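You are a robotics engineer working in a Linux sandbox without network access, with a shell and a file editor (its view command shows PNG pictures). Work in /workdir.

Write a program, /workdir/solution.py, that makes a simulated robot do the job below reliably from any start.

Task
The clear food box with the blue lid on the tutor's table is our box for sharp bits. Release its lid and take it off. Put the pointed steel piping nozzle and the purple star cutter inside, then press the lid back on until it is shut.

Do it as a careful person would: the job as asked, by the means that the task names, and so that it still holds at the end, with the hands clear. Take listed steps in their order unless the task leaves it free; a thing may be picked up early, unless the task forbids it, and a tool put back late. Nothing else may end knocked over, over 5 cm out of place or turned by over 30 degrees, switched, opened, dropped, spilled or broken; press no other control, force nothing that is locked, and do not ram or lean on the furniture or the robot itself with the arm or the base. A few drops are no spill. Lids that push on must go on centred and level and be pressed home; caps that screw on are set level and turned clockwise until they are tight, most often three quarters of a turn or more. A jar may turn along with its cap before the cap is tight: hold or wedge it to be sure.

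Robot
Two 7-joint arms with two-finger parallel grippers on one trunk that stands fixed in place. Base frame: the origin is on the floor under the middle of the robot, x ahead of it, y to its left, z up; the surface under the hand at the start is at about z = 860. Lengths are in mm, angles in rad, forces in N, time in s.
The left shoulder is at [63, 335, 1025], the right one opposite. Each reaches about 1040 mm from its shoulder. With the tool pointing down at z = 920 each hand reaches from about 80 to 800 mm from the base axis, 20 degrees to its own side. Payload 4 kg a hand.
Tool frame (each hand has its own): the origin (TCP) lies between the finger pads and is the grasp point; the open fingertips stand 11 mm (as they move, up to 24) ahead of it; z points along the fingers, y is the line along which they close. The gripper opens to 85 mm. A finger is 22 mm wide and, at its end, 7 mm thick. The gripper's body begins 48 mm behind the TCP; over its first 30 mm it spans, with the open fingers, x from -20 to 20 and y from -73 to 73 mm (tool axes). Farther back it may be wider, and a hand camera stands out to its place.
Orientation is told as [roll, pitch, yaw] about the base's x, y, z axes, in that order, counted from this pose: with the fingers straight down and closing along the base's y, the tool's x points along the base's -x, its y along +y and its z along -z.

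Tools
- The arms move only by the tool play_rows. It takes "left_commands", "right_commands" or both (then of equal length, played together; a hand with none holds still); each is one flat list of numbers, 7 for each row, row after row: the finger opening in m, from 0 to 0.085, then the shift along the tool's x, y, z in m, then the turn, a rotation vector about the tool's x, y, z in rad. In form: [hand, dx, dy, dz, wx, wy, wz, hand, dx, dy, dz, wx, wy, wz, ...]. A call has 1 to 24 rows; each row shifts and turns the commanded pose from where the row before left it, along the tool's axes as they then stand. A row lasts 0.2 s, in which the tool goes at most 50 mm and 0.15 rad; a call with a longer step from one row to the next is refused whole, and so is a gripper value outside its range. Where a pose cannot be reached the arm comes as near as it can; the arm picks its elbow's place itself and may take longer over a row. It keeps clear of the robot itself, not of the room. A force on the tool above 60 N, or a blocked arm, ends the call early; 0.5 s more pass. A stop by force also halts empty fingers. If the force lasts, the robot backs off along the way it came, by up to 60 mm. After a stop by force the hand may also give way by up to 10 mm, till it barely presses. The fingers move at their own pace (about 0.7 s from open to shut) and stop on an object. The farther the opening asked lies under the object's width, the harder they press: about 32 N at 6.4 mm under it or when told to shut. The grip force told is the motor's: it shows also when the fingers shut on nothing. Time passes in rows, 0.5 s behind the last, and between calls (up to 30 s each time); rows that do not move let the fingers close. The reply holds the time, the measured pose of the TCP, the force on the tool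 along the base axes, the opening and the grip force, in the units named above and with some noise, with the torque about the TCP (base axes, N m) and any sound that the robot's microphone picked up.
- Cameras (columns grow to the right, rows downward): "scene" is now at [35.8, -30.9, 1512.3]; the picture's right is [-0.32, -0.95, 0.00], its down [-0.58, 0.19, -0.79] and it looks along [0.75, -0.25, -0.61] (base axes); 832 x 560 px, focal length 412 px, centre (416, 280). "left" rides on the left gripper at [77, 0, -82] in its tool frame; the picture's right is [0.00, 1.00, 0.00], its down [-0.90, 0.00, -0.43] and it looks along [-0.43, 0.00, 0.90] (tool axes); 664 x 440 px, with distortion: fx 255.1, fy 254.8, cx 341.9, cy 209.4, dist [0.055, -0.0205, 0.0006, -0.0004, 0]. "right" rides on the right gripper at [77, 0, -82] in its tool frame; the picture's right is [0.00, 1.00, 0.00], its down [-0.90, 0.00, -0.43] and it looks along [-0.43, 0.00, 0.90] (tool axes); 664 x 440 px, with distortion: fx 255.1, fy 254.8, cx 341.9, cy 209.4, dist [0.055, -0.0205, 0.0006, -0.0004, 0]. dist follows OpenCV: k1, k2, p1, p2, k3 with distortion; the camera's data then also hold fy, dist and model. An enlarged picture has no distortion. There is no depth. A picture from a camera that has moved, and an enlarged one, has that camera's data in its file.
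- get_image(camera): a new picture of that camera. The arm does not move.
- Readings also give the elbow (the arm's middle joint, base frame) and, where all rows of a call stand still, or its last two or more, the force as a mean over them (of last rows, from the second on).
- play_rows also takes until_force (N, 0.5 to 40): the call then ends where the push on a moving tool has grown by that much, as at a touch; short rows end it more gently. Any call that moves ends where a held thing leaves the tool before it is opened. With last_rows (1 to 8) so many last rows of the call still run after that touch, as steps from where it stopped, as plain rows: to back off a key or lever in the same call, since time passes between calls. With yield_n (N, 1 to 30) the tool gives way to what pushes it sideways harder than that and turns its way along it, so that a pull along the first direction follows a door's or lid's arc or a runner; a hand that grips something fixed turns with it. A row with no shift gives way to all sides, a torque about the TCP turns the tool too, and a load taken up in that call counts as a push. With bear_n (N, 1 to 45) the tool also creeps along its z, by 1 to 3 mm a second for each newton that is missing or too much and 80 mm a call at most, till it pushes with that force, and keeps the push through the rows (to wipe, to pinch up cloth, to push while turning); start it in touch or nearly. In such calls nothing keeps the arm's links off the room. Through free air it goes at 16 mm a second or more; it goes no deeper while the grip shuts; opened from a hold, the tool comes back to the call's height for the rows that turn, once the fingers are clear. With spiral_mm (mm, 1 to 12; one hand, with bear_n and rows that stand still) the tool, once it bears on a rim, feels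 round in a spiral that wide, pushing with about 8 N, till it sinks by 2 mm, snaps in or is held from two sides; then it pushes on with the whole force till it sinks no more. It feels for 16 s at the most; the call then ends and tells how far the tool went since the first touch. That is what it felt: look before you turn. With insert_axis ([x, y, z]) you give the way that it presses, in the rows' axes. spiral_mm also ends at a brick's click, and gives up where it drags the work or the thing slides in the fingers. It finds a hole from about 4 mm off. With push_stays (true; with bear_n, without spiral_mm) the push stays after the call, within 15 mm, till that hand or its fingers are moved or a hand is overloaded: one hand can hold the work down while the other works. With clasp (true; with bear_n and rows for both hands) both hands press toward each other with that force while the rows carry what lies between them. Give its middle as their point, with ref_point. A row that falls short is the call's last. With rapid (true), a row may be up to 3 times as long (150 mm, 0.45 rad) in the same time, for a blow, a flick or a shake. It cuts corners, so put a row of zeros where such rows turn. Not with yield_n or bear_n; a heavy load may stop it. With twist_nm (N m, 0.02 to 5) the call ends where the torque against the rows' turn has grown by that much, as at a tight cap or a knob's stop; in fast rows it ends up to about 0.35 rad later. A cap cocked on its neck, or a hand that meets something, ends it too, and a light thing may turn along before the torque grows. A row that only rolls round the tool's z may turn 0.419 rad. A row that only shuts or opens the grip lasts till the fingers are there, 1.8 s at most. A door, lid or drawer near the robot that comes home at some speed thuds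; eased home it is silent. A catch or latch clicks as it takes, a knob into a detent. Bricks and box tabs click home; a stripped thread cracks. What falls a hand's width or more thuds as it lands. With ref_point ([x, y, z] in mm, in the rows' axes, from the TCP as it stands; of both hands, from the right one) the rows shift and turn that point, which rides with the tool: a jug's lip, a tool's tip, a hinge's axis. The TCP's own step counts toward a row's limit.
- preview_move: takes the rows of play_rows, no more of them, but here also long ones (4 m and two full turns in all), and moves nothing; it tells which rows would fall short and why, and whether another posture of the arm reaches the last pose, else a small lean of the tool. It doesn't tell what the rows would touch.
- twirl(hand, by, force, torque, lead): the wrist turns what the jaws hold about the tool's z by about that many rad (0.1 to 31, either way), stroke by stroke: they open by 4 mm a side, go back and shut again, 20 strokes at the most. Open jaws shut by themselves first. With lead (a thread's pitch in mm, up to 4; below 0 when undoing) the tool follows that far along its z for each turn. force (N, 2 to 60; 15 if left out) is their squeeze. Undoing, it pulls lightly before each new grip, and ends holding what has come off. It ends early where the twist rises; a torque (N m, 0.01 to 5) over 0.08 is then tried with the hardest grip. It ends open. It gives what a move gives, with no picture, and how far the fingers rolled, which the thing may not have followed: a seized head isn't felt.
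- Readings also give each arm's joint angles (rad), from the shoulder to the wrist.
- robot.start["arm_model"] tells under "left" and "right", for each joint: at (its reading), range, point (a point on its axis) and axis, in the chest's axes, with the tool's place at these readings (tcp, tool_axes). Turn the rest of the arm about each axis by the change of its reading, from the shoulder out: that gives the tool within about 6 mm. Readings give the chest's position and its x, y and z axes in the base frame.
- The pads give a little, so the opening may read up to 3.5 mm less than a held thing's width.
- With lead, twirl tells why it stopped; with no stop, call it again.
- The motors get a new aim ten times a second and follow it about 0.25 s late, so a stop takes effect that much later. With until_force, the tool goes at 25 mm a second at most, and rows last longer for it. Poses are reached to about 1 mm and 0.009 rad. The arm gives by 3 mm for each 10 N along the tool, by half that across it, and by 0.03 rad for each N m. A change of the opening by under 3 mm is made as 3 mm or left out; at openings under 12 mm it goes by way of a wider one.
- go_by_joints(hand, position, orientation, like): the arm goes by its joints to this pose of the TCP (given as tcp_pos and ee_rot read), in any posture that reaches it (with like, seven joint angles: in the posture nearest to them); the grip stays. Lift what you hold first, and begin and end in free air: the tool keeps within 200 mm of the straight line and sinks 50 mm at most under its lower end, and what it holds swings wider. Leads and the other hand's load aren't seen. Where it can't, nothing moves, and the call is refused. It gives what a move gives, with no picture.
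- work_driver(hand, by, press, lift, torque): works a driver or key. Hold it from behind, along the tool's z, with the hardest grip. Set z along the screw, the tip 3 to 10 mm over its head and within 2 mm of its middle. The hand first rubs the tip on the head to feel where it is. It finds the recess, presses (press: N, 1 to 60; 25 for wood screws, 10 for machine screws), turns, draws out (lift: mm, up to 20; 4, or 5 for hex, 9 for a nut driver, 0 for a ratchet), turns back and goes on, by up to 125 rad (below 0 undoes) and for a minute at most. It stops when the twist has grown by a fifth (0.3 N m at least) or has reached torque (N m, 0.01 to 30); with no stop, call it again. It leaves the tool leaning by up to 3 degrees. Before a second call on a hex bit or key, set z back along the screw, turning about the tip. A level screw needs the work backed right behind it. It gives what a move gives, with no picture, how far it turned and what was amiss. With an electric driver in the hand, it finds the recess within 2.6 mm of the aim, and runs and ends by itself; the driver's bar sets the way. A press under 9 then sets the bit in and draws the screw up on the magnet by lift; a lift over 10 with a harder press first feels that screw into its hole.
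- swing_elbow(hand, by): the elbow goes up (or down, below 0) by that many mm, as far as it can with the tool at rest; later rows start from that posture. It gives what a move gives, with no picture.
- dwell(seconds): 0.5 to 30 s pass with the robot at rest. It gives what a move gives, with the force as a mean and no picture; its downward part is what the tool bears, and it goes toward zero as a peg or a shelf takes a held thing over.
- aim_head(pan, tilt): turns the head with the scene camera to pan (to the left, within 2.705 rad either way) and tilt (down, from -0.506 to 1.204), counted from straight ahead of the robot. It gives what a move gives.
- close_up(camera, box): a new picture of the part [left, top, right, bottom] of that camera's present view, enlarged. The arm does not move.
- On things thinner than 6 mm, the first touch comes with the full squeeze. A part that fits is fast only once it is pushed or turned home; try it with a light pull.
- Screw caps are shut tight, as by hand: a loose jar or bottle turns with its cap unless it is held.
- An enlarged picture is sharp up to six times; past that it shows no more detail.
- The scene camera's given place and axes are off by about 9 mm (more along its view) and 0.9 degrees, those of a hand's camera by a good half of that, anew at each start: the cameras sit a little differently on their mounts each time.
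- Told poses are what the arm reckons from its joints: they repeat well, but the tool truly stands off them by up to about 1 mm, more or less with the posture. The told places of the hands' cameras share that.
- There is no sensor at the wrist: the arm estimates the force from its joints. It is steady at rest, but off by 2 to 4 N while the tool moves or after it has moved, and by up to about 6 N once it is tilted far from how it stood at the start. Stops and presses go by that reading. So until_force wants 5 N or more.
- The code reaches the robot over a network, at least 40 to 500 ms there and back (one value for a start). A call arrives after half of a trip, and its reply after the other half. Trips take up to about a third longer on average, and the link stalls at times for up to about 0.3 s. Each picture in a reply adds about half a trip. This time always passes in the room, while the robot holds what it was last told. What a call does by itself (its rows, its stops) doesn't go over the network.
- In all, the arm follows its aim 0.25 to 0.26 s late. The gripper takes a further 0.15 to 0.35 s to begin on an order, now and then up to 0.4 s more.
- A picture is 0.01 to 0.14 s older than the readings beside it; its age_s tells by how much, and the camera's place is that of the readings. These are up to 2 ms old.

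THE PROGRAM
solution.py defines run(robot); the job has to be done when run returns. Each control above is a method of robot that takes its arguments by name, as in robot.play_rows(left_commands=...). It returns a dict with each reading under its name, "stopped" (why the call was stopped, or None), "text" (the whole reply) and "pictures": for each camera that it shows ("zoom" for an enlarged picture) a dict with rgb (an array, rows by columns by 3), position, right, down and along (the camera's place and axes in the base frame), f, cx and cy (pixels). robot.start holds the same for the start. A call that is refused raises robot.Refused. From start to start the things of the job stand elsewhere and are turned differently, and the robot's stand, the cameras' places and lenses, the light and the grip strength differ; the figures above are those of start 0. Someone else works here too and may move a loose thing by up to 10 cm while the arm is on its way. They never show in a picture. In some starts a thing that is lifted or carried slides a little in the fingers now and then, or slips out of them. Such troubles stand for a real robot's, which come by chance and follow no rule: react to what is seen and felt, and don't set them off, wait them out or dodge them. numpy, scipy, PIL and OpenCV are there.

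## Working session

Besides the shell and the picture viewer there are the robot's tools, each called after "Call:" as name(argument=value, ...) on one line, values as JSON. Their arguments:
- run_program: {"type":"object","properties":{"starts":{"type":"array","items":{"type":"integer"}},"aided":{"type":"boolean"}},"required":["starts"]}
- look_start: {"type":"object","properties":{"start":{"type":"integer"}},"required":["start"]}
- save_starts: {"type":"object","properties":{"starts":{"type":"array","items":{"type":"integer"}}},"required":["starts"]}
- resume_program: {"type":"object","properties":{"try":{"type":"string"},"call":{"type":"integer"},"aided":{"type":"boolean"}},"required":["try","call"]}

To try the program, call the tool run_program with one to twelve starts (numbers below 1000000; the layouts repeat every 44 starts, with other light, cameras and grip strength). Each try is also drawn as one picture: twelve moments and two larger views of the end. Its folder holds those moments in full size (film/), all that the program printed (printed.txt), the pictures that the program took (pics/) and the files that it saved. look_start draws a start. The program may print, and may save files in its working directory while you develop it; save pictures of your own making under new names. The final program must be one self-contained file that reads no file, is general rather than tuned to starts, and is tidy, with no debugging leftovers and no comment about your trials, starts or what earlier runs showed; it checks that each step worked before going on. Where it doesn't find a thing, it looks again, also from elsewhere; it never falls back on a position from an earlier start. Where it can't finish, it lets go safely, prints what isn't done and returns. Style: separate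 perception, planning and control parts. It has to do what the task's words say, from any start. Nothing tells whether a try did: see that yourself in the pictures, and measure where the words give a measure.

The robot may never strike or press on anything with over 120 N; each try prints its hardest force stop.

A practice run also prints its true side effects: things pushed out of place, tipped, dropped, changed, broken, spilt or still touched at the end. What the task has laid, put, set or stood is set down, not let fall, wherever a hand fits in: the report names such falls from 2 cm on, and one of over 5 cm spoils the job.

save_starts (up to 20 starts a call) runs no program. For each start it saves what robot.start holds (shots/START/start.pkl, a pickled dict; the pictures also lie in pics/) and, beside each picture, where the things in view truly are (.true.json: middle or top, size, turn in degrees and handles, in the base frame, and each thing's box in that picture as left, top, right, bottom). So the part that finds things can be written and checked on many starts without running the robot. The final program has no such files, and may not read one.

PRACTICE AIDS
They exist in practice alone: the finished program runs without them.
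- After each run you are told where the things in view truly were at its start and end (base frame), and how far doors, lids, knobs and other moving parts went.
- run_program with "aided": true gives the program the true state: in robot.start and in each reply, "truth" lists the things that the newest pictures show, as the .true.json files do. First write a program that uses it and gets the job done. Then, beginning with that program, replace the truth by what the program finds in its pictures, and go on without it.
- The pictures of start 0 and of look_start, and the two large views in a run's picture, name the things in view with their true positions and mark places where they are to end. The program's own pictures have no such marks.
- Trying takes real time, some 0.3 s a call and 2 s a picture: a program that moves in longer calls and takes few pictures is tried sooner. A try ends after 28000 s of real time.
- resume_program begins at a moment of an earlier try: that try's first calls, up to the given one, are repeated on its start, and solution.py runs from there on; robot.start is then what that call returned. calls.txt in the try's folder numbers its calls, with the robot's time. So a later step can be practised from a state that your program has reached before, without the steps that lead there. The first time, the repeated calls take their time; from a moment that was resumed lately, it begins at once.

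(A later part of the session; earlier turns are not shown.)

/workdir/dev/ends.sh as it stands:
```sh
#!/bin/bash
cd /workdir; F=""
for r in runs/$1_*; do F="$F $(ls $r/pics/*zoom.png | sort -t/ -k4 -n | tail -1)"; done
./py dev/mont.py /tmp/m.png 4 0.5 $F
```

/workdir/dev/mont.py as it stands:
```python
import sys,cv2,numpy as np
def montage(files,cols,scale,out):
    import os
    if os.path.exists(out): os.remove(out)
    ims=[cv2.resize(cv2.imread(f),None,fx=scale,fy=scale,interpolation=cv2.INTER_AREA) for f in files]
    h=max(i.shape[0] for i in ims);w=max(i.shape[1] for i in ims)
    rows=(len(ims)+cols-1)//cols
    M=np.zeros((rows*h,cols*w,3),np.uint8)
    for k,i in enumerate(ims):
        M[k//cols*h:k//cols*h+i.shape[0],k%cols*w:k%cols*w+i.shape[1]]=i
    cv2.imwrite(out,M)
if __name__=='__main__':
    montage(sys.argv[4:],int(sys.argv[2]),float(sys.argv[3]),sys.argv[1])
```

Call:
run_program(starts=[7000,7001,7002,7003,7004,7005,7006,7007,7008,7009,7010,7011])

```text
start 7000: the program ran to its end; ended at 402 s after 203 calls; force stops 0; side effects: none; picture: runs/085_start7000/film.png
truly, at the start (base frame, mm): food box middle [630.0, -243.0, 890.0], turned 90.0 degrees; used piping nozzle middle [757.0, -215.0, 881.0], turned 13.0 degrees; star cookie cutter middle [537.0, -394.0, 870.0], turned 17.0 degrees; plain cookie middle [410.0, -393.0, 864.0], turned 90.0 degrees; left tutor socket switch middle [272.0, -17.0, 931.0], turned to -7.0 degrees (shut -7.0, open 7.0); right tutor socket switch middle [272.0, 27.0, 931.0], turned to -7.0 degrees (shut -7.0, open 7.0); lid middle [630.0, -243.0, 919.0], turned 90.0 degrees
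truly, at the end (base frame, mm): food box middle [638.0, -242.0, 890.0], turned 88.0 degrees; used piping nozzle middle [639.0, -190.0, 885.0], turned 62.0 degrees; star cookie cutter middle [641.0, -257.0, 874.0], turned 36.0 degrees; two-tier marbled cake middle [525.0, 385.0, 991.0], turned 90.0 degrees; plain cookie middle [410.0, -393.0, 864.0], turned 90.0 degrees
truly, parts that move: left tutor socket switch turns from -7 (shut) to 7 (open) degrees: -7 at the start, -7 to -7 on the way, -7 at the end; right tutor socket switch turns from -7 (shut) to 7 (open) degrees: -7 at the start, -7 to -7 on the way, -7 at the end
Done: both sharp bits are in the shut box.

start 7001: the program ran to its end; ended at 331 s after 205 calls; force stops 0; side effects: none; picture: runs/085_start7001/film.png
truly, at the start (base frame, mm): food box middle [711.0, -20.0, 890.0], turned 90.0 degrees; used piping nozzle middle [611.0, 54.0, 881.0], turned -143.0 degrees; star cookie cutter middle [654.0, -159.0, 870.0], turned 129.0 degrees; right tutor socket switch middle [322.0, 77.0, 931.0], turned to -7.0 degrees (shut -7.0, open 7.0); left tutor socket switch middle [322.0, 33.0, 931.0], turned to -7.0 degrees (shut -7.0, open 7.0); plain cookie middle [491.0, -170.0, 864.0], turned 90.0 degrees; two-tier marbled cake middle [575.0, 435.0, 991.0], turned 90.0 degrees; lid middle [711.0, -20.0, 919.0], turned 90.0 degrees
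truly, at the end (base frame, mm): food box middle [717.0, -15.0, 890.0], turned 88.0 degrees; used piping nozzle middle [719.0, 32.0, 885.0], turned -105.0 degrees; star cookie cutter middle [717.0, -26.0, 874.0], turned 113.0 degrees; two-tier marbled cake middle [575.0, 435.0, 991.0], turned 90.0 degrees
truly, parts that move: right tutor socket switch turns from -7 (shut) to 7 (open) degrees: -7 at the start, -7 to -7 on the way, -7 at the end; left tutor socket switch turns from -7 (shut) to 7 (open) degrees: -7 at the start, -7 to -7 on the way, -7 at the end
Done: both sharp bits are in the shut box.

start 7002: the program ran to its end; ended at 404 s after 205 calls; force stops 0; side effects: none; picture: runs/085_start7002/film.png
truly, at the start (base frame, mm): food box middle [630.0, 28.0, 890.0], turned 90.0 degrees; used piping nozzle middle [728.0, 204.0, 881.0], turned -17.0 degrees; star cookie cutter middle [472.0, -373.0, 870.0], turned -94.0 degrees; right tutor socket switch middle [272.0, 77.0, 931.0], turned to -7.0 degrees (shut -7.0, open 7.0); left tutor socket switch middle [272.0, 33.0, 931.0], turned to -7.0 degrees (shut -7.0, open 7.0); two-tier marbled cake middle [525.0, 435.0, 991.0], turned 90.0 degrees; plain cookie middle [410.0, -122.0, 864.0], turned 90.0 degrees; lid middle [630.0, 28.0, 919.0], turned 90.0 degrees
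truly, at the end (base frame, mm): food box middle [640.0, 33.0, 890.0], turned 90.0 degrees; used piping nozzle middle [638.0, 84.0, 885.0], turned -33.0 degrees; star cookie cutter middle [640.0, 15.0, 874.0], turned -100.0 degrees; two-tier marbled cake middle [525.0, 435.0, 991.0], turned 90.0 degrees
truly, parts that move: right tutor socket switch turns from -7 (shut) to 7 (open) degrees: -7 at the start, -7 to -7 on the way, -7 at the end; left tutor socket switch turns from -7 (shut) to 7 (open) degrees: -7 at the start, -7 to -7 on the way, -7 at the end
Done: both sharp bits are in the shut box.

start 7003: the program ran to its end; ended at 408 s after 202 calls; force stops 0; side effects: none; picture: runs/085_start7003/film.png
truly, at the start (base frame, mm): food box middle [663.0, 30.0, 890.0], turned 90.0 degrees; used piping nozzle middle [387.0, 168.0, 881.0], turned 98.0 degrees; star cookie cutter middle [554.0, -207.0, 870.0], turned -24.0 degrees; right tutor socket switch middle [272.0, 127.0, 931.0], turned to -7.0 degrees (shut -7.0, open 7.0); left tutor socket switch middle [272.0, 83.0, 931.0], turned to -7.0 degrees (shut -7.0, open 7.0); plain cookie middle [443.0, -120.0, 864.0], turned 90.0 degrees; lid middle [663.0, 30.0, 919.0], turned 90.0 degrees; two-tier marbled cake middle [525.0, 485.0, 991.0], turned 90.0 degrees
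truly, at the end (base frame, mm): food box middle [674.0, 35.0, 890.0], turned 89.0 degrees; used piping nozzle middle [673.0, -16.0, 885.0], turned 128.0 degrees; star cookie cutter middle [678.0, 42.0, 874.0], turned -1.0 degrees; two-tier marbled cake middle [525.0, 485.0, 991.0], turned 90.0 degrees
truly, parts that move: right tutor socket switch turns from -7 (shut) to 7 (open) degrees: -7 at the start, -7 to -7 on the way, -7 at the end; left tutor socket switch turns from -7 (shut) to 7 (open) degrees: -7 at the start, -7 to -7 on the way, -7 at the end
Done: both sharp bits are in the shut box.

start 7004: the program ran to its end; ended at 423 s after 224 calls; force stops 0; side effects: none; picture: runs/085_start7004/film.png
truly, at the start (base frame, mm): food box middle [680.0, 126.0, 890.0], turned 90.0 degrees; used piping nozzle middle [549.0, 104.0, 881.0], turned 86.0 degrees; star cookie cutter middle [606.0, -107.0, 870.0], turned 13.0 degrees; right tutor socket switch middle [322.0, 127.0, 931.0], turned to -7.0 degrees (shut -7.0, open 7.0); left tutor socket switch middle [322.0, 83.0, 931.0], turned to -7.0 degrees (shut -7.0, open 7.0); plain cookie middle [460.0, -24.0, 864.0], turned 90.0 degrees; lid middle [680.0, 126.0, 919.0], turned 90.0 degrees; two-tier marbled cake middle [575.0, 485.0, 991.0], turned 90.0 degrees
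truly, at the end (base frame, mm): food box middle [690.0, 131.0, 890.0], turned 91.0 degrees; used piping nozzle middle [688.0, 183.0, 885.0], turned 98.0 degrees; star cookie cutter middle [690.0, 127.0, 874.0], turned 73.0 degrees; two-tier marbled cake middle [575.0, 485.0, 991.0], turned 90.0 degrees
truly, parts that move: right tutor socket switch turns from -7 (shut) to 7 (open) degrees: -7 at the start, -7 to -7 on the way, -7 at the end; left tutor socket switch turns from -7 (shut) to 7 (open) degrees: -7 at the start, -7 to -7 on the way, -7 at the end
Done: both sharp bits are in the shut box.

start 7005: the program ran to its end; ended at 435 s after 252 calls; force stops 0; side effects: none; picture: runs/085_start7005/film.png
truly, at the start (base frame, mm): food box middle [665.0, -20.0, 890.0], turned 90.0 degrees; used piping nozzle middle [444.0, 133.0, 881.0], turned -32.0 degrees; star cookie cutter middle [520.0, -19.0, 870.0], turned 34.0 degrees; plain cookie middle [445.0, -170.0, 864.0], turned 90.0 degrees; right tutor socket switch middle [272.0, 77.0, 931.0], turned to -7.0 degrees (shut -7.0, open 7.0); two-tier marbled cake middle [525.0, 435.0, 991.0], turned 90.0 degrees; left tutor socket switch middle [272.0, 33.0, 931.0], turned to -7.0 degrees (shut -7.0, open 7.0); lid middle [665.0, -20.0, 919.0], turned 90.0 degrees
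truly, at the end (base frame, mm): food box middle [676.0, -11.0, 890.0], turned 88.0 degrees; used piping nozzle middle [676.0, 40.0, 885.0], turned -46.0 degrees; star cookie cutter middle [671.0, -17.0, 874.0], turned -1.0 degrees; two-tier marbled cake middle [525.0, 435.0, 991.0], turned 90.0 degrees
truly, parts that move: right tutor socket switch turns from -7 (shut) to 7 (open) degrees: -7 at the start, -7 to -7 on the way, -7 at the end; left tutor socket switch turns from -7 (shut) to 7 (open) degrees: -7 at the start, -7 to -7 on the way, -7 at the end
Trouble: the right hand does not see the nozzle.
Trouble: the lid has not gone onto the box.
Done: both sharp bits are in the shut box.

start 7006: the program ran to its end; ended at 354 s after 210 calls; force stops 0; side effects: none; picture: runs/085_start7006/film.png
truly, at the start (base frame, mm): food box middle [630.0, 33.0, 890.0], turned 90.0 degrees; used piping nozzle middle [569.0, 175.0, 881.0], turned -37.0 degrees; star cookie cutter middle [590.0, -143.0, 870.0], turned 48.0 degrees; right tutor socket switch middle [272.0, 77.0, 931.0], turned to -7.0 degrees (shut -7.0, open 7.0); left tutor socket switch middle [272.0, 33.0, 931.0], turned to -7.0 degrees (shut -7.0, open 7.0); plain cookie middle [410.0, -117.0, 864.0], turned 90.0 degrees; two-tier marbled cake middle [525.0, 435.0, 991.0], turned 90.0 degrees; lid middle [630.0, 33.0, 919.0], turned 90.0 degrees
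truly, at the end (base frame, mm): food box middle [640.0, 39.0, 890.0], turned 89.0 degrees; used piping nozzle middle [642.0, 89.0, 885.0], turned -27.0 degrees; star cookie cutter middle [640.0, 33.0, 874.0], turned 71.0 degrees; two-tier marbled cake middle [525.0, 435.0, 991.0], turned 90.0 degrees
truly, parts that move: right tutor socket switch turns from -7 (shut) to 7 (open) degrees: -7 at the start, -7 to -7 on the way, -7 at the end; left tutor socket switch turns from -7 (shut) to 7 (open) degrees: -7 at the start, -7 to -7 on the way, -7 at the end
Done: both sharp bits are in the shut box.

start 7007: the program ran to its end; ended at 476 s after 263 calls; force stops 0; side effects: none; picture: runs/085_start7007/film.png
truly, at the start (base frame, mm): food box middle [680.0, 91.0, 890.0], turned 90.0 degrees; used piping nozzle middle [745.0, 285.0, 881.0], turned -177.0 degrees; star cookie cutter middle [774.0, -227.0, 870.0], turned 158.0 degrees; right tutor socket switch middle [322.0, 127.0, 931.0], turned to -7.0 degrees (shut -7.0, open 7.0); left tutor socket switch middle [322.0, 83.0, 931.0], turned to -7.0 degrees (shut -7.0, open 7.0); plain cookie middle [460.0, -59.0, 864.0], turned 90.0 degrees; two-tier marbled cake middle [575.0, 485.0, 991.0], turned 90.0 degrees; lid middle [680.0, 91.0, 919.0], turned 90.0 degrees
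truly, at the end (base frame, mm): food box middle [689.0, 95.0, 890.0], turned 89.0 degrees; used piping nozzle middle [690.0, 43.0, 885.0], turned 152.0 degrees; star cookie cutter middle [687.0, 104.0, 874.0], turned 151.0 degrees; two-tier marbled cake middle [575.0, 485.0, 991.0], turned 90.0 degrees
truly, parts that move: right tutor socket switch turns from -7 (shut) to 7 (open) degrees: -7 at the start, -7 to -7 on the way, -7 at the end; left tutor socket switch turns from -7 (shut) to 7 (open) degrees: -7 at the start, -7 to -7 on the way, -7 at the end
Trouble: the left hand lost what it held.
Trouble: the left hand lost what it held.
Done: both sharp bits are in the shut box.

start 7008: the program ran to its end; ended at 1532 s after 880 calls; force stops 0; side effects: none; picture: runs/085_start7008/film.png
truly, at the start (base frame, mm): food box middle [630.0, -172.0, 890.0], turned 90.0 degrees; used piping nozzle middle [722.0, -109.0, 881.0], turned -58.0 degrees; star cookie cutter middle [519.0, -235.0, 870.0], turned -143.0 degrees; plain cookie middle [410.0, -322.0, 864.0], turned 90.0 degrees; left tutor socket switch middle [272.0, 33.0, 931.0], turned to -7.0 degrees (shut -7.0, open 7.0); right tutor socket switch middle [272.0, 77.0, 931.0], turned to -7.0 degrees (shut -7.0, open 7.0); lid middle [630.0, -172.0, 919.0], turned 90.0 degrees
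truly, at the end (base frame, mm): food box middle [631.0, -171.0, 890.0], turned 89.0 degrees; used piping nozzle middle [631.0, -120.0, 885.0], turned 13.0 degrees; star cookie cutter middle [519.0, -235.0, 870.0], turned -143.0 degrees; left tutor socket switch middle [272.0, 33.0, 931.0], turned to -7.0 degrees (shut -7.0, open 7.0); lid middle [723.0, 93.0, 868.0], turned 111.0 degrees; right tutor socket switch middle [272.0, 77.0, 931.0], turned to -7.0 degrees (shut -7.0, open 7.0); plain cookie middle [410.0, -322.0, 864.0], turned 90.0 degrees; two-tier marbled cake middle [525.0, 435.0, 991.0], turned 90.0 degrees
truly, parts that move: left tutor socket switch turns from -7 (shut) to 7 (open) degrees: -7 at the start, -7 to -7 on the way, -7 at the end; right tutor socket switch turns from -7 (shut) to 7 (open) degrees: -7 at the start, -7 to -7 on the way, -7 at the end
Trouble: the left hand lost what it held.
Trouble: there is no free way for the left arm.
Trouble: the left hand lost what it held.
Trouble: the left hand does not see the lid.
Trouble: the left fingers shut to 0 mm instead of 21.
Trouble: the left fingers shut to 3 mm instead of 21.
Trouble: the left fingers shut to 0 mm instead of 21.
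Trouble: the left fingers shut to 0 mm instead of 21.
Trouble: the left fingers shut to 0 mm instead of 21.
Trouble: the left hand does not see the lid.
Trouble: the lid does not stay in its place.
Trouble: the left hand does not see the lid.
Trouble: the right hand does not see the lid.
Trouble: the left fingers shut to 0 mm instead of 21.
Trouble: the left hand does not see the lid.
Trouble: the left fingers shut to 0 mm instead of 21.
Trouble: the left hand does not see the lid.
Trouble: the left hand does not see the lid.
Trouble: the left hand does not see the lid.
Trouble: the left hand does not see the lid.
Trouble: the left hand does not see the lid.
Trouble: the lid does not stay in its place.
Trouble: the left fingers shut to 0 mm instead of 21.
Trouble: the left hand does not see the lid.
Trouble: the left fingers shut to 0 mm instead of 21.
Trouble: the left hand does not see the lid.
Not done: the star is not in the box, the lid is not shut.

start 7009: the program ran to its end; ended at 340 s after 198 calls; force stops 0; side effects: none; picture: runs/085_start7009/film.png
truly, at the start (base frame, mm): food box middle [711.0, -20.0, 890.0], turned 90.0 degrees; used piping nozzle middle [549.0, 226.0, 881.0], turned -112.0 degrees; star cookie cutter middle [663.0, -217.0, 870.0], turned 150.0 degrees; right tutor socket switch middle [272.0, 77.0, 931.0], turned to -7.0 degrees (shut -7.0, open 7.0); left tutor socket switch middle [272.0, 33.0, 931.0], turned to -7.0 degrees (shut -7.0, open 7.0); plain cookie middle [491.0, -170.0, 864.0], turned 90.0 degrees; two-tier marbled cake middle [525.0, 435.0, 991.0], turned 90.0 degrees; lid middle [711.0, -20.0, 919.0], turned 90.0 degrees
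truly, at the end (base frame, mm): food box middle [719.0, -21.0, 890.0], turned 89.0 degrees; used piping nozzle middle [719.0, 21.0, 885.0], turned -115.0 degrees; star cookie cutter middle [718.0, -34.0, 874.0], turned -173.0 degrees; two-tier marbled cake middle [525.0, 435.0, 991.0], turned 90.0 degrees
truly, parts that move: right tutor socket switch turns from -7 (shut) to 7 (open) degrees: -7 at the start, -7 to -7 on the way, -7 at the end; left tutor socket switch turns from -7 (shut) to 7 (open) degrees: -7 at the start, -7 to -7 on the way, -7 at the end
Done: both sharp bits are in the shut box.

start 7010: the program ran to its end; ended at 484 s after 279 calls; force stops 0; side effects: none; picture: runs/085_start7010/film.png
truly, at the start (base frame, mm): food box middle [680.0, 99.0, 890.0], turned 90.0 degrees; used piping nozzle middle [543.0, 186.0, 881.0], turned 160.0 degrees; star cookie cutter middle [419.0, -213.0, 870.0], turned -121.0 degrees; right tutor socket switch middle [322.0, 227.0, 931.0], turned to -7.0 degrees (shut -7.0, open 7.0); left tutor socket switch middle [322.0, 183.0, 931.0], turned to -7.0 degrees (shut -7.0, open 7.0); plain cookie middle [460.0, -51.0, 864.0], turned 90.0 degrees; lid middle [680.0, 99.0, 919.0], turned 90.0 degrees; two-tier marbled cake middle [575.0, 585.0, 991.0], turned 90.0 degrees
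truly, at the end (base frame, mm): food box middle [690.0, 106.0, 890.0], turned 89.0 degrees; used piping nozzle middle [689.0, 157.0, 885.0], turned 169.0 degrees; star cookie cutter middle [691.0, 96.0, 874.0], turned -72.0 degrees; two-tier marbled cake middle [575.0, 585.0, 991.0], turned 90.0 degrees
truly, parts that move: right tutor socket switch turns from -7 (shut) to 7 (open) degrees: -7 at the start, -7 to -7 on the way, -7 at the end; left tutor socket switch turns from -7 (shut) to 7 (open) degrees: -7 at the start, -7 to -7 on the way, -7 at the end
Trouble: the left hand lost what it held.
Trouble: the left hand lost what it held.
Trouble: the lid has swung in the fingers.
Trouble while letting go: the right hand lost what it held.
Done: both sharp bits are in the shut box.

start 7011: the program ran to its end; ended at 395 s after 198 calls; force stops 0; side effects: none; picture: runs/085_start7011/film.png
truly, at the start (base frame, mm): food box middle [630.0, -115.0, 890.0], turned 90.0 degrees; used piping nozzle middle [752.0, 193.0, 881.0], turned 97.0 degrees; star cookie cutter middle [528.0, -417.0, 870.0], turned 120.0 degrees; right tutor socket switch middle [272.0, 77.0, 931.0], turned to -7.0 degrees (shut -7.0, open 7.0); left tutor socket switch middle [272.0, 33.0, 931.0], turned to -7.0 degrees (shut -7.0, open 7.0); plain cookie middle [410.0, -265.0, 864.0], turned 90.0 degrees; lid middle [630.0, -115.0, 919.0], turned 90.0 degrees; two-tier marbled cake middle [525.0, 435.0, 991.0], turned 90.0 degrees
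truly, at the end (base frame, mm): food box middle [641.0, -110.0, 890.0], turned 89.0 degrees; used piping nozzle middle [641.0, -65.0, 885.0], turned 96.0 degrees; star cookie cutter middle [640.0, -122.0, 874.0], turned 122.0 degrees; two-tier marbled cake middle [525.0, 435.0, 991.0], turned 90.0 degrees
truly, parts that move: right tutor socket switch turns from -7 (shut) to 7 (open) degrees: -7 at the start, -7 to -7 on the way, -7 at the end; left tutor socket switch turns from -7 (shut) to 7 (open) degrees: -7 at the start, -7 to -7 on the way, -7 at the end
Done: both sharp bits are in the shut box.
```

```bash
cd /workdir && cmp solution.py final_085.py && echo same && ls runs | tail -15 && dev/ends.sh 085 && cat runs/085_start7008/printed.txt
```

```text
same
084_start6009
084_start6010
084_start6011
085_start7000
085_start7001
085_start7002
085_start7003
085_start7004
085_start7005
085_start7006
085_start7007
085_start7008
085_start7009
085_start7010
085_start7011
Trouble: the left hand lost what it held.
Trouble: there is no free way for the left arm.
Trouble: the left hand lost what it held.
Trouble: the left hand does not see the lid.
Trouble: the left fingers shut to 0 mm instead of 21.
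Trouble: the left fingers shut to 3 mm instead of 21.
Trouble: the left fingers shut to 0 mm instead of 21.
Trouble: the left fingers shut to 0 mm instead of 21.
Trouble: the left fingers shut to 0 mm instead of 21.
Trouble: the left hand does not see the lid.
Trouble: the lid does not stay in its place.
Trouble: the left hand does not see the lid.
Trouble: the right hand does not see the lid.
Trouble: the left fingers shut to 0 mm instead of 21.
Trouble: the left hand does not see the lid.
Trouble: the left fingers shut to 0 mm instead of 21.
Trouble: the left hand does not see the lid.
Trouble: the left hand does not see the lid.
Trouble: the left hand does not see the lid.
Trouble: the left hand does not see the lid.
Trouble: the left hand does not see the lid.
Trouble: the lid does not stay in its place.
Trouble: the left fingers shut to 0 mm instead of 21.
Trouble: the left hand does not see the lid.
Trouble: the left fingers shut to 0 mm instead of 21.
Trouble: the left hand does not see the lid.
Not done: the star is not in the box, the lid is not shut.
```

View /workdir/runs/085_start7008/film.png

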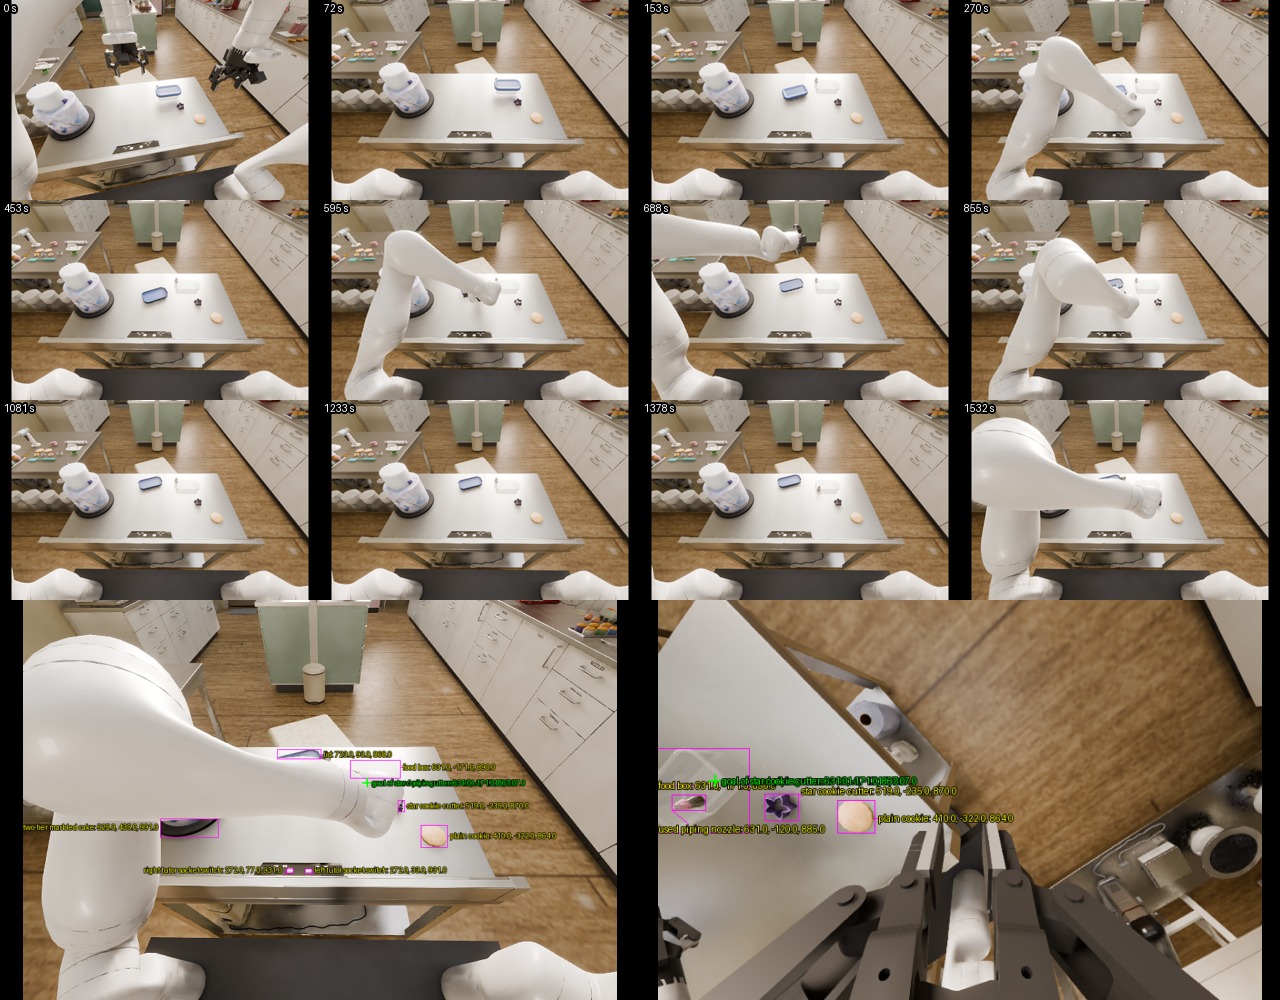

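View /tmp/m.png

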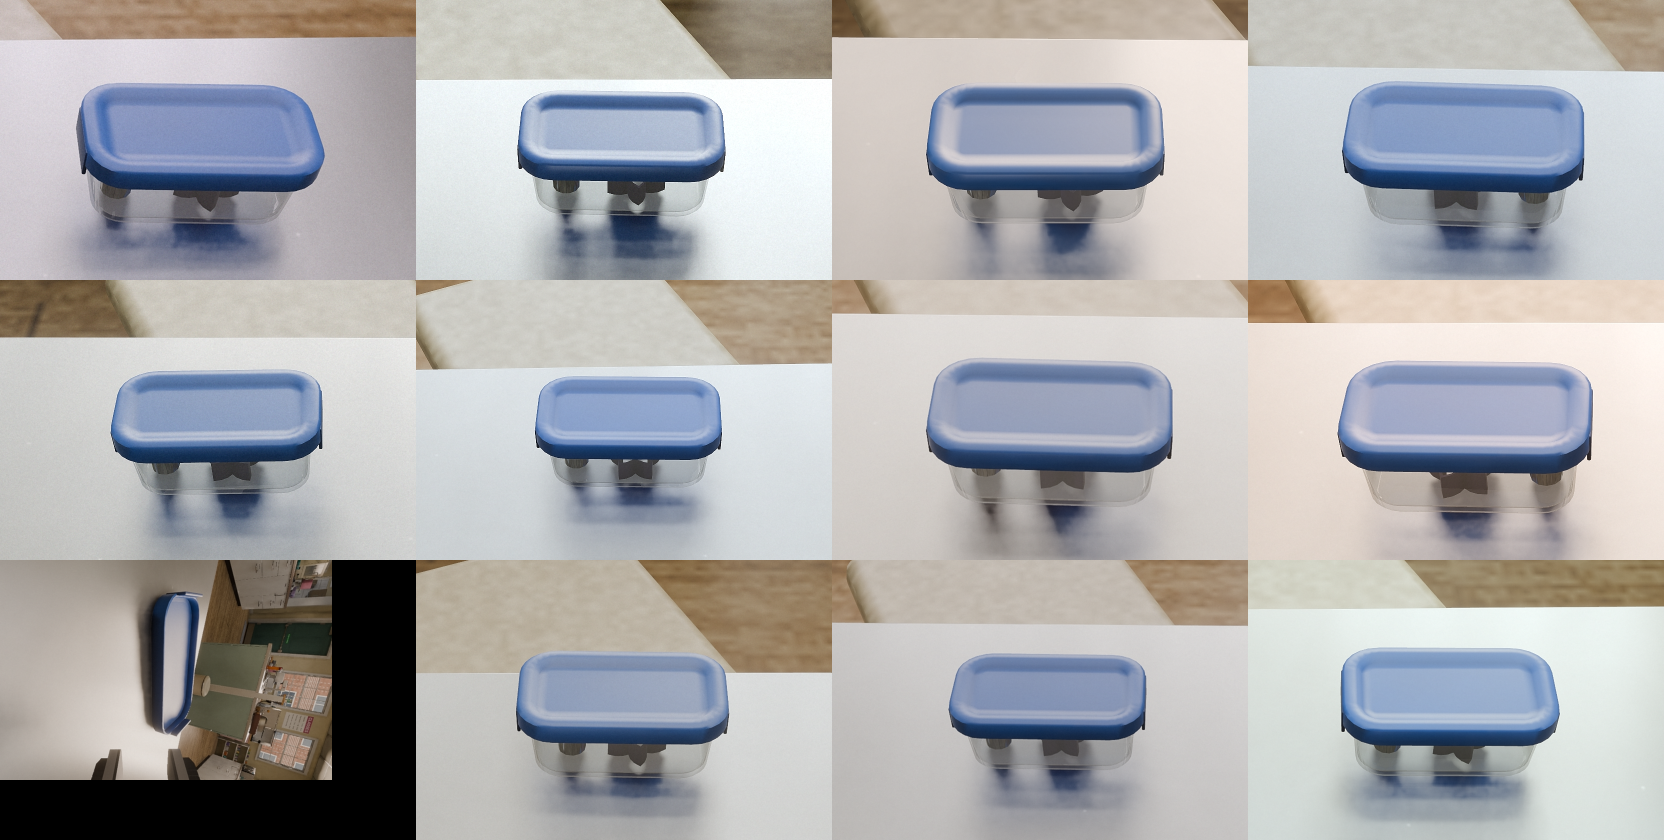

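```bash
cd /workdir && ls runs/085_start7008/pics | grep png | head -120 | tr '\n' ' '; echo; head -130 runs/085_start7008/calls.txt | cut -c1-200
```

```text
000_left.png 000_right.png 000_scene.png 009_scene.png 010_scene.png 011_zoom.png 016_left.png 017_zoom.png 020_left.png 021_zoom.png 023_left.png 026_left.png 032_right.png 033_zoom.png 036_right.png 037_zoom.png 039_right.png 042_right.png 044_scene.png 045_zoom.png 047_scene.png 048_scene.png 049_zoom.png 050_zoom.png 051_zoom.png 052_zoom.png 055_right.png 056_zoom.png 058_right.png 059_zoom.png 070_left.png 071_zoom.png 091_left.png 103_scene.png 104_zoom.png 105_zoom.png 106_zoom.png 110_left.png 111_zoom.png 114_left.png 115_zoom.png 117_left.png 125_left.png 133_scene.png 134_zoom.png 135_zoom.png 136_zoom.png 137_zoom.png 142_left.png 143_zoom.png 146_left.png 147_zoom.png 153_left.png 154_zoom.png 161_scene.png 162_zoom.png 163_zoom.png 164_zoom.png 165_zoom.png 168_left.png 169_zoom.png 173_left.png 174_zoom.png 176_left.png 184_left.png 195_scene.png 196_zoom.png 197_zoom.png 198_zoom.png 199_zoom.png 202_left.png 203_zoom.png 207_left.png 208_zoom.png 210_left.png 217_left.png 224_scene.png 225_zoom.png 226_zoom.png 227_zoom.png 228_zoom.png 232_left.png 233_zoom.png 237_left.png 238_zoom.png 243_scene.png 244_zoom.png 245_zoom.png 246_zoom.png 247_zoom.png 250_left.png 251_zoom.png 254_left.png 255_zoom.png 257_left.png 265_left.png 277_scene.png 278_zoom.png 279_zoom.png 280_zoom.png 284_left.png 285_zoom.png 288_left.png 289_zoom.png 291_left.png 302_scene.png 303_zoom.png 304_zoom.png 305_zoom.png 306_zoom.png 311_left.png 312_zoom.png 315_left.png 316_zoom.png 319_left.png 341_scene.png 342_zoom.png 343_zoom.png 344_zoom.png 345_zoom.png 
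1 4.3 s go_by_joints
2 8.7 s go_by_joints
3 11.8 s go_by_joints
4 15.0 s go_by_joints
5 18.1 s go_by_joints
6 19.4 s aim_head
7 19.5 s get_image
8 20.6 s get_image
9 21.3 s close_up
10 24.9 s go_by_joints
11 28.6 s go_by_joints
12 29.4 s play_rows
13 29.6 s get_image
14 30.2 s close_up
15 34.8 s play_rows
16 35.0 s get_image
17 35.5 s close_up
18 36.9 s play_rows
19 37.1 s get_image
20 42.2 s play_rows
21 42.4 s get_image
22 46.9 s go_by_joints
23 50.3 s go_by_joints
24 52.9 s go_by_joints
25 53.8 s play_rows
26 53.9 s get_image
27 54.6 s close_up
28 59.2 s play_rows
29 59.4 s get_image
30 60.0 s close_up
31 61.3 s play_rows
32 61.5 s get_image
33 66.4 s play_rows
34 66.6 s get_image
35 70.1 s go_by_joints
36 70.2 s get_image
37 70.8 s close_up
38 72.2 s aim_head
39 72.3 s get_image
40 73.5 s get_image
41 74.2 s close_up
42 74.6 s close_up
43 74.9 s close_up
44 75.3 s close_up
45 83.0 s go_by_joints
46 83.1 s get_image
47 83.7 s close_up
48 85.5 s play_rows
49 85.7 s get_image
50 86.3 s close_up
51 87.3 s play_rows
52 88.3 s play_rows
53 91.7 s play_rows
54 93.5 s play_rows
55 95.0 s play_rows
56 98.0 s go_by_joints
57 101.0 s go_by_joints
58 101.2 s get_image
59 101.8 s close_up
60 103.3 s play_rows
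61 104.1 s play_rows
62 106.8 s play_rows
63 108.2 s play_rows
64 109.3 s play_rows
65 110.4 s play_rows
66 111.6 s play_rows
67 113.5 s play_rows
68 114.8 s play_rows
69 116.2 s play_rows
70 118.1 s play_rows
71 119.5 s play_rows
72 123.0 s play_rows
73 124.4 s play_rows
74 131.2 s go_by_joints
75 131.4 s get_image
76 132.8 s play_rows
77 136.3 s play_rows
78 139.5 s play_rows
79 142.0 s play_rows
80 143.0 s play_rows
81 145.1 s play_rows
82 146.7 s play_rows
83 149.8 s go_by_joints
84 152.6 s go_by_joints
85 152.8 s get_image
86 153.5 s close_up
87 153.9 s close_up
88 154.2 s close_up
89 160.5 s go_by_joints
90 163.4 s go_by_joints
91 163.6 s get_image
92 164.2 s close_up
93 165.3 s play_rows
94 168.3 s go_by_joints
95 168.5 s get_image
96 169.1 s close_up
97 170.9 s play_rows
98 171.1 s get_image
99 172.6 s play_rows
100 173.4 s play_rows
101 174.7 s play_rows
102 178.2 s play_rows
103 179.6 s play_rows
104 180.8 s play_rows
105 181.0 s get_image
106 183.2 s play_rows
107 186.6 s play_rows
108 187.7 s play_rows
109 190.5 s go_by_joints
110 193.2 s go_by_joints
111 193.4 s get_image
112 194.2 s close_up
113 194.6 s close_up
114 194.9 s close_up
115 195.3 s close_up
116 200.4 s play_rows
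117 204.7 s go_by_joints
118 209.0 s go_by_joints
119 209.2 s get_image
120 209.9 s close_up
121 210.9 s play_rows
122 213.9 s go_by_joints
123 214.1 s get_image
124 214.7 s close_up
125 215.7 s play_rows
126 221.9 s go_by_joints
127 227.3 s go_by_joints
128 227.4 s get_image
129 228.0 s close_up
130 229.1 s play_rows
```

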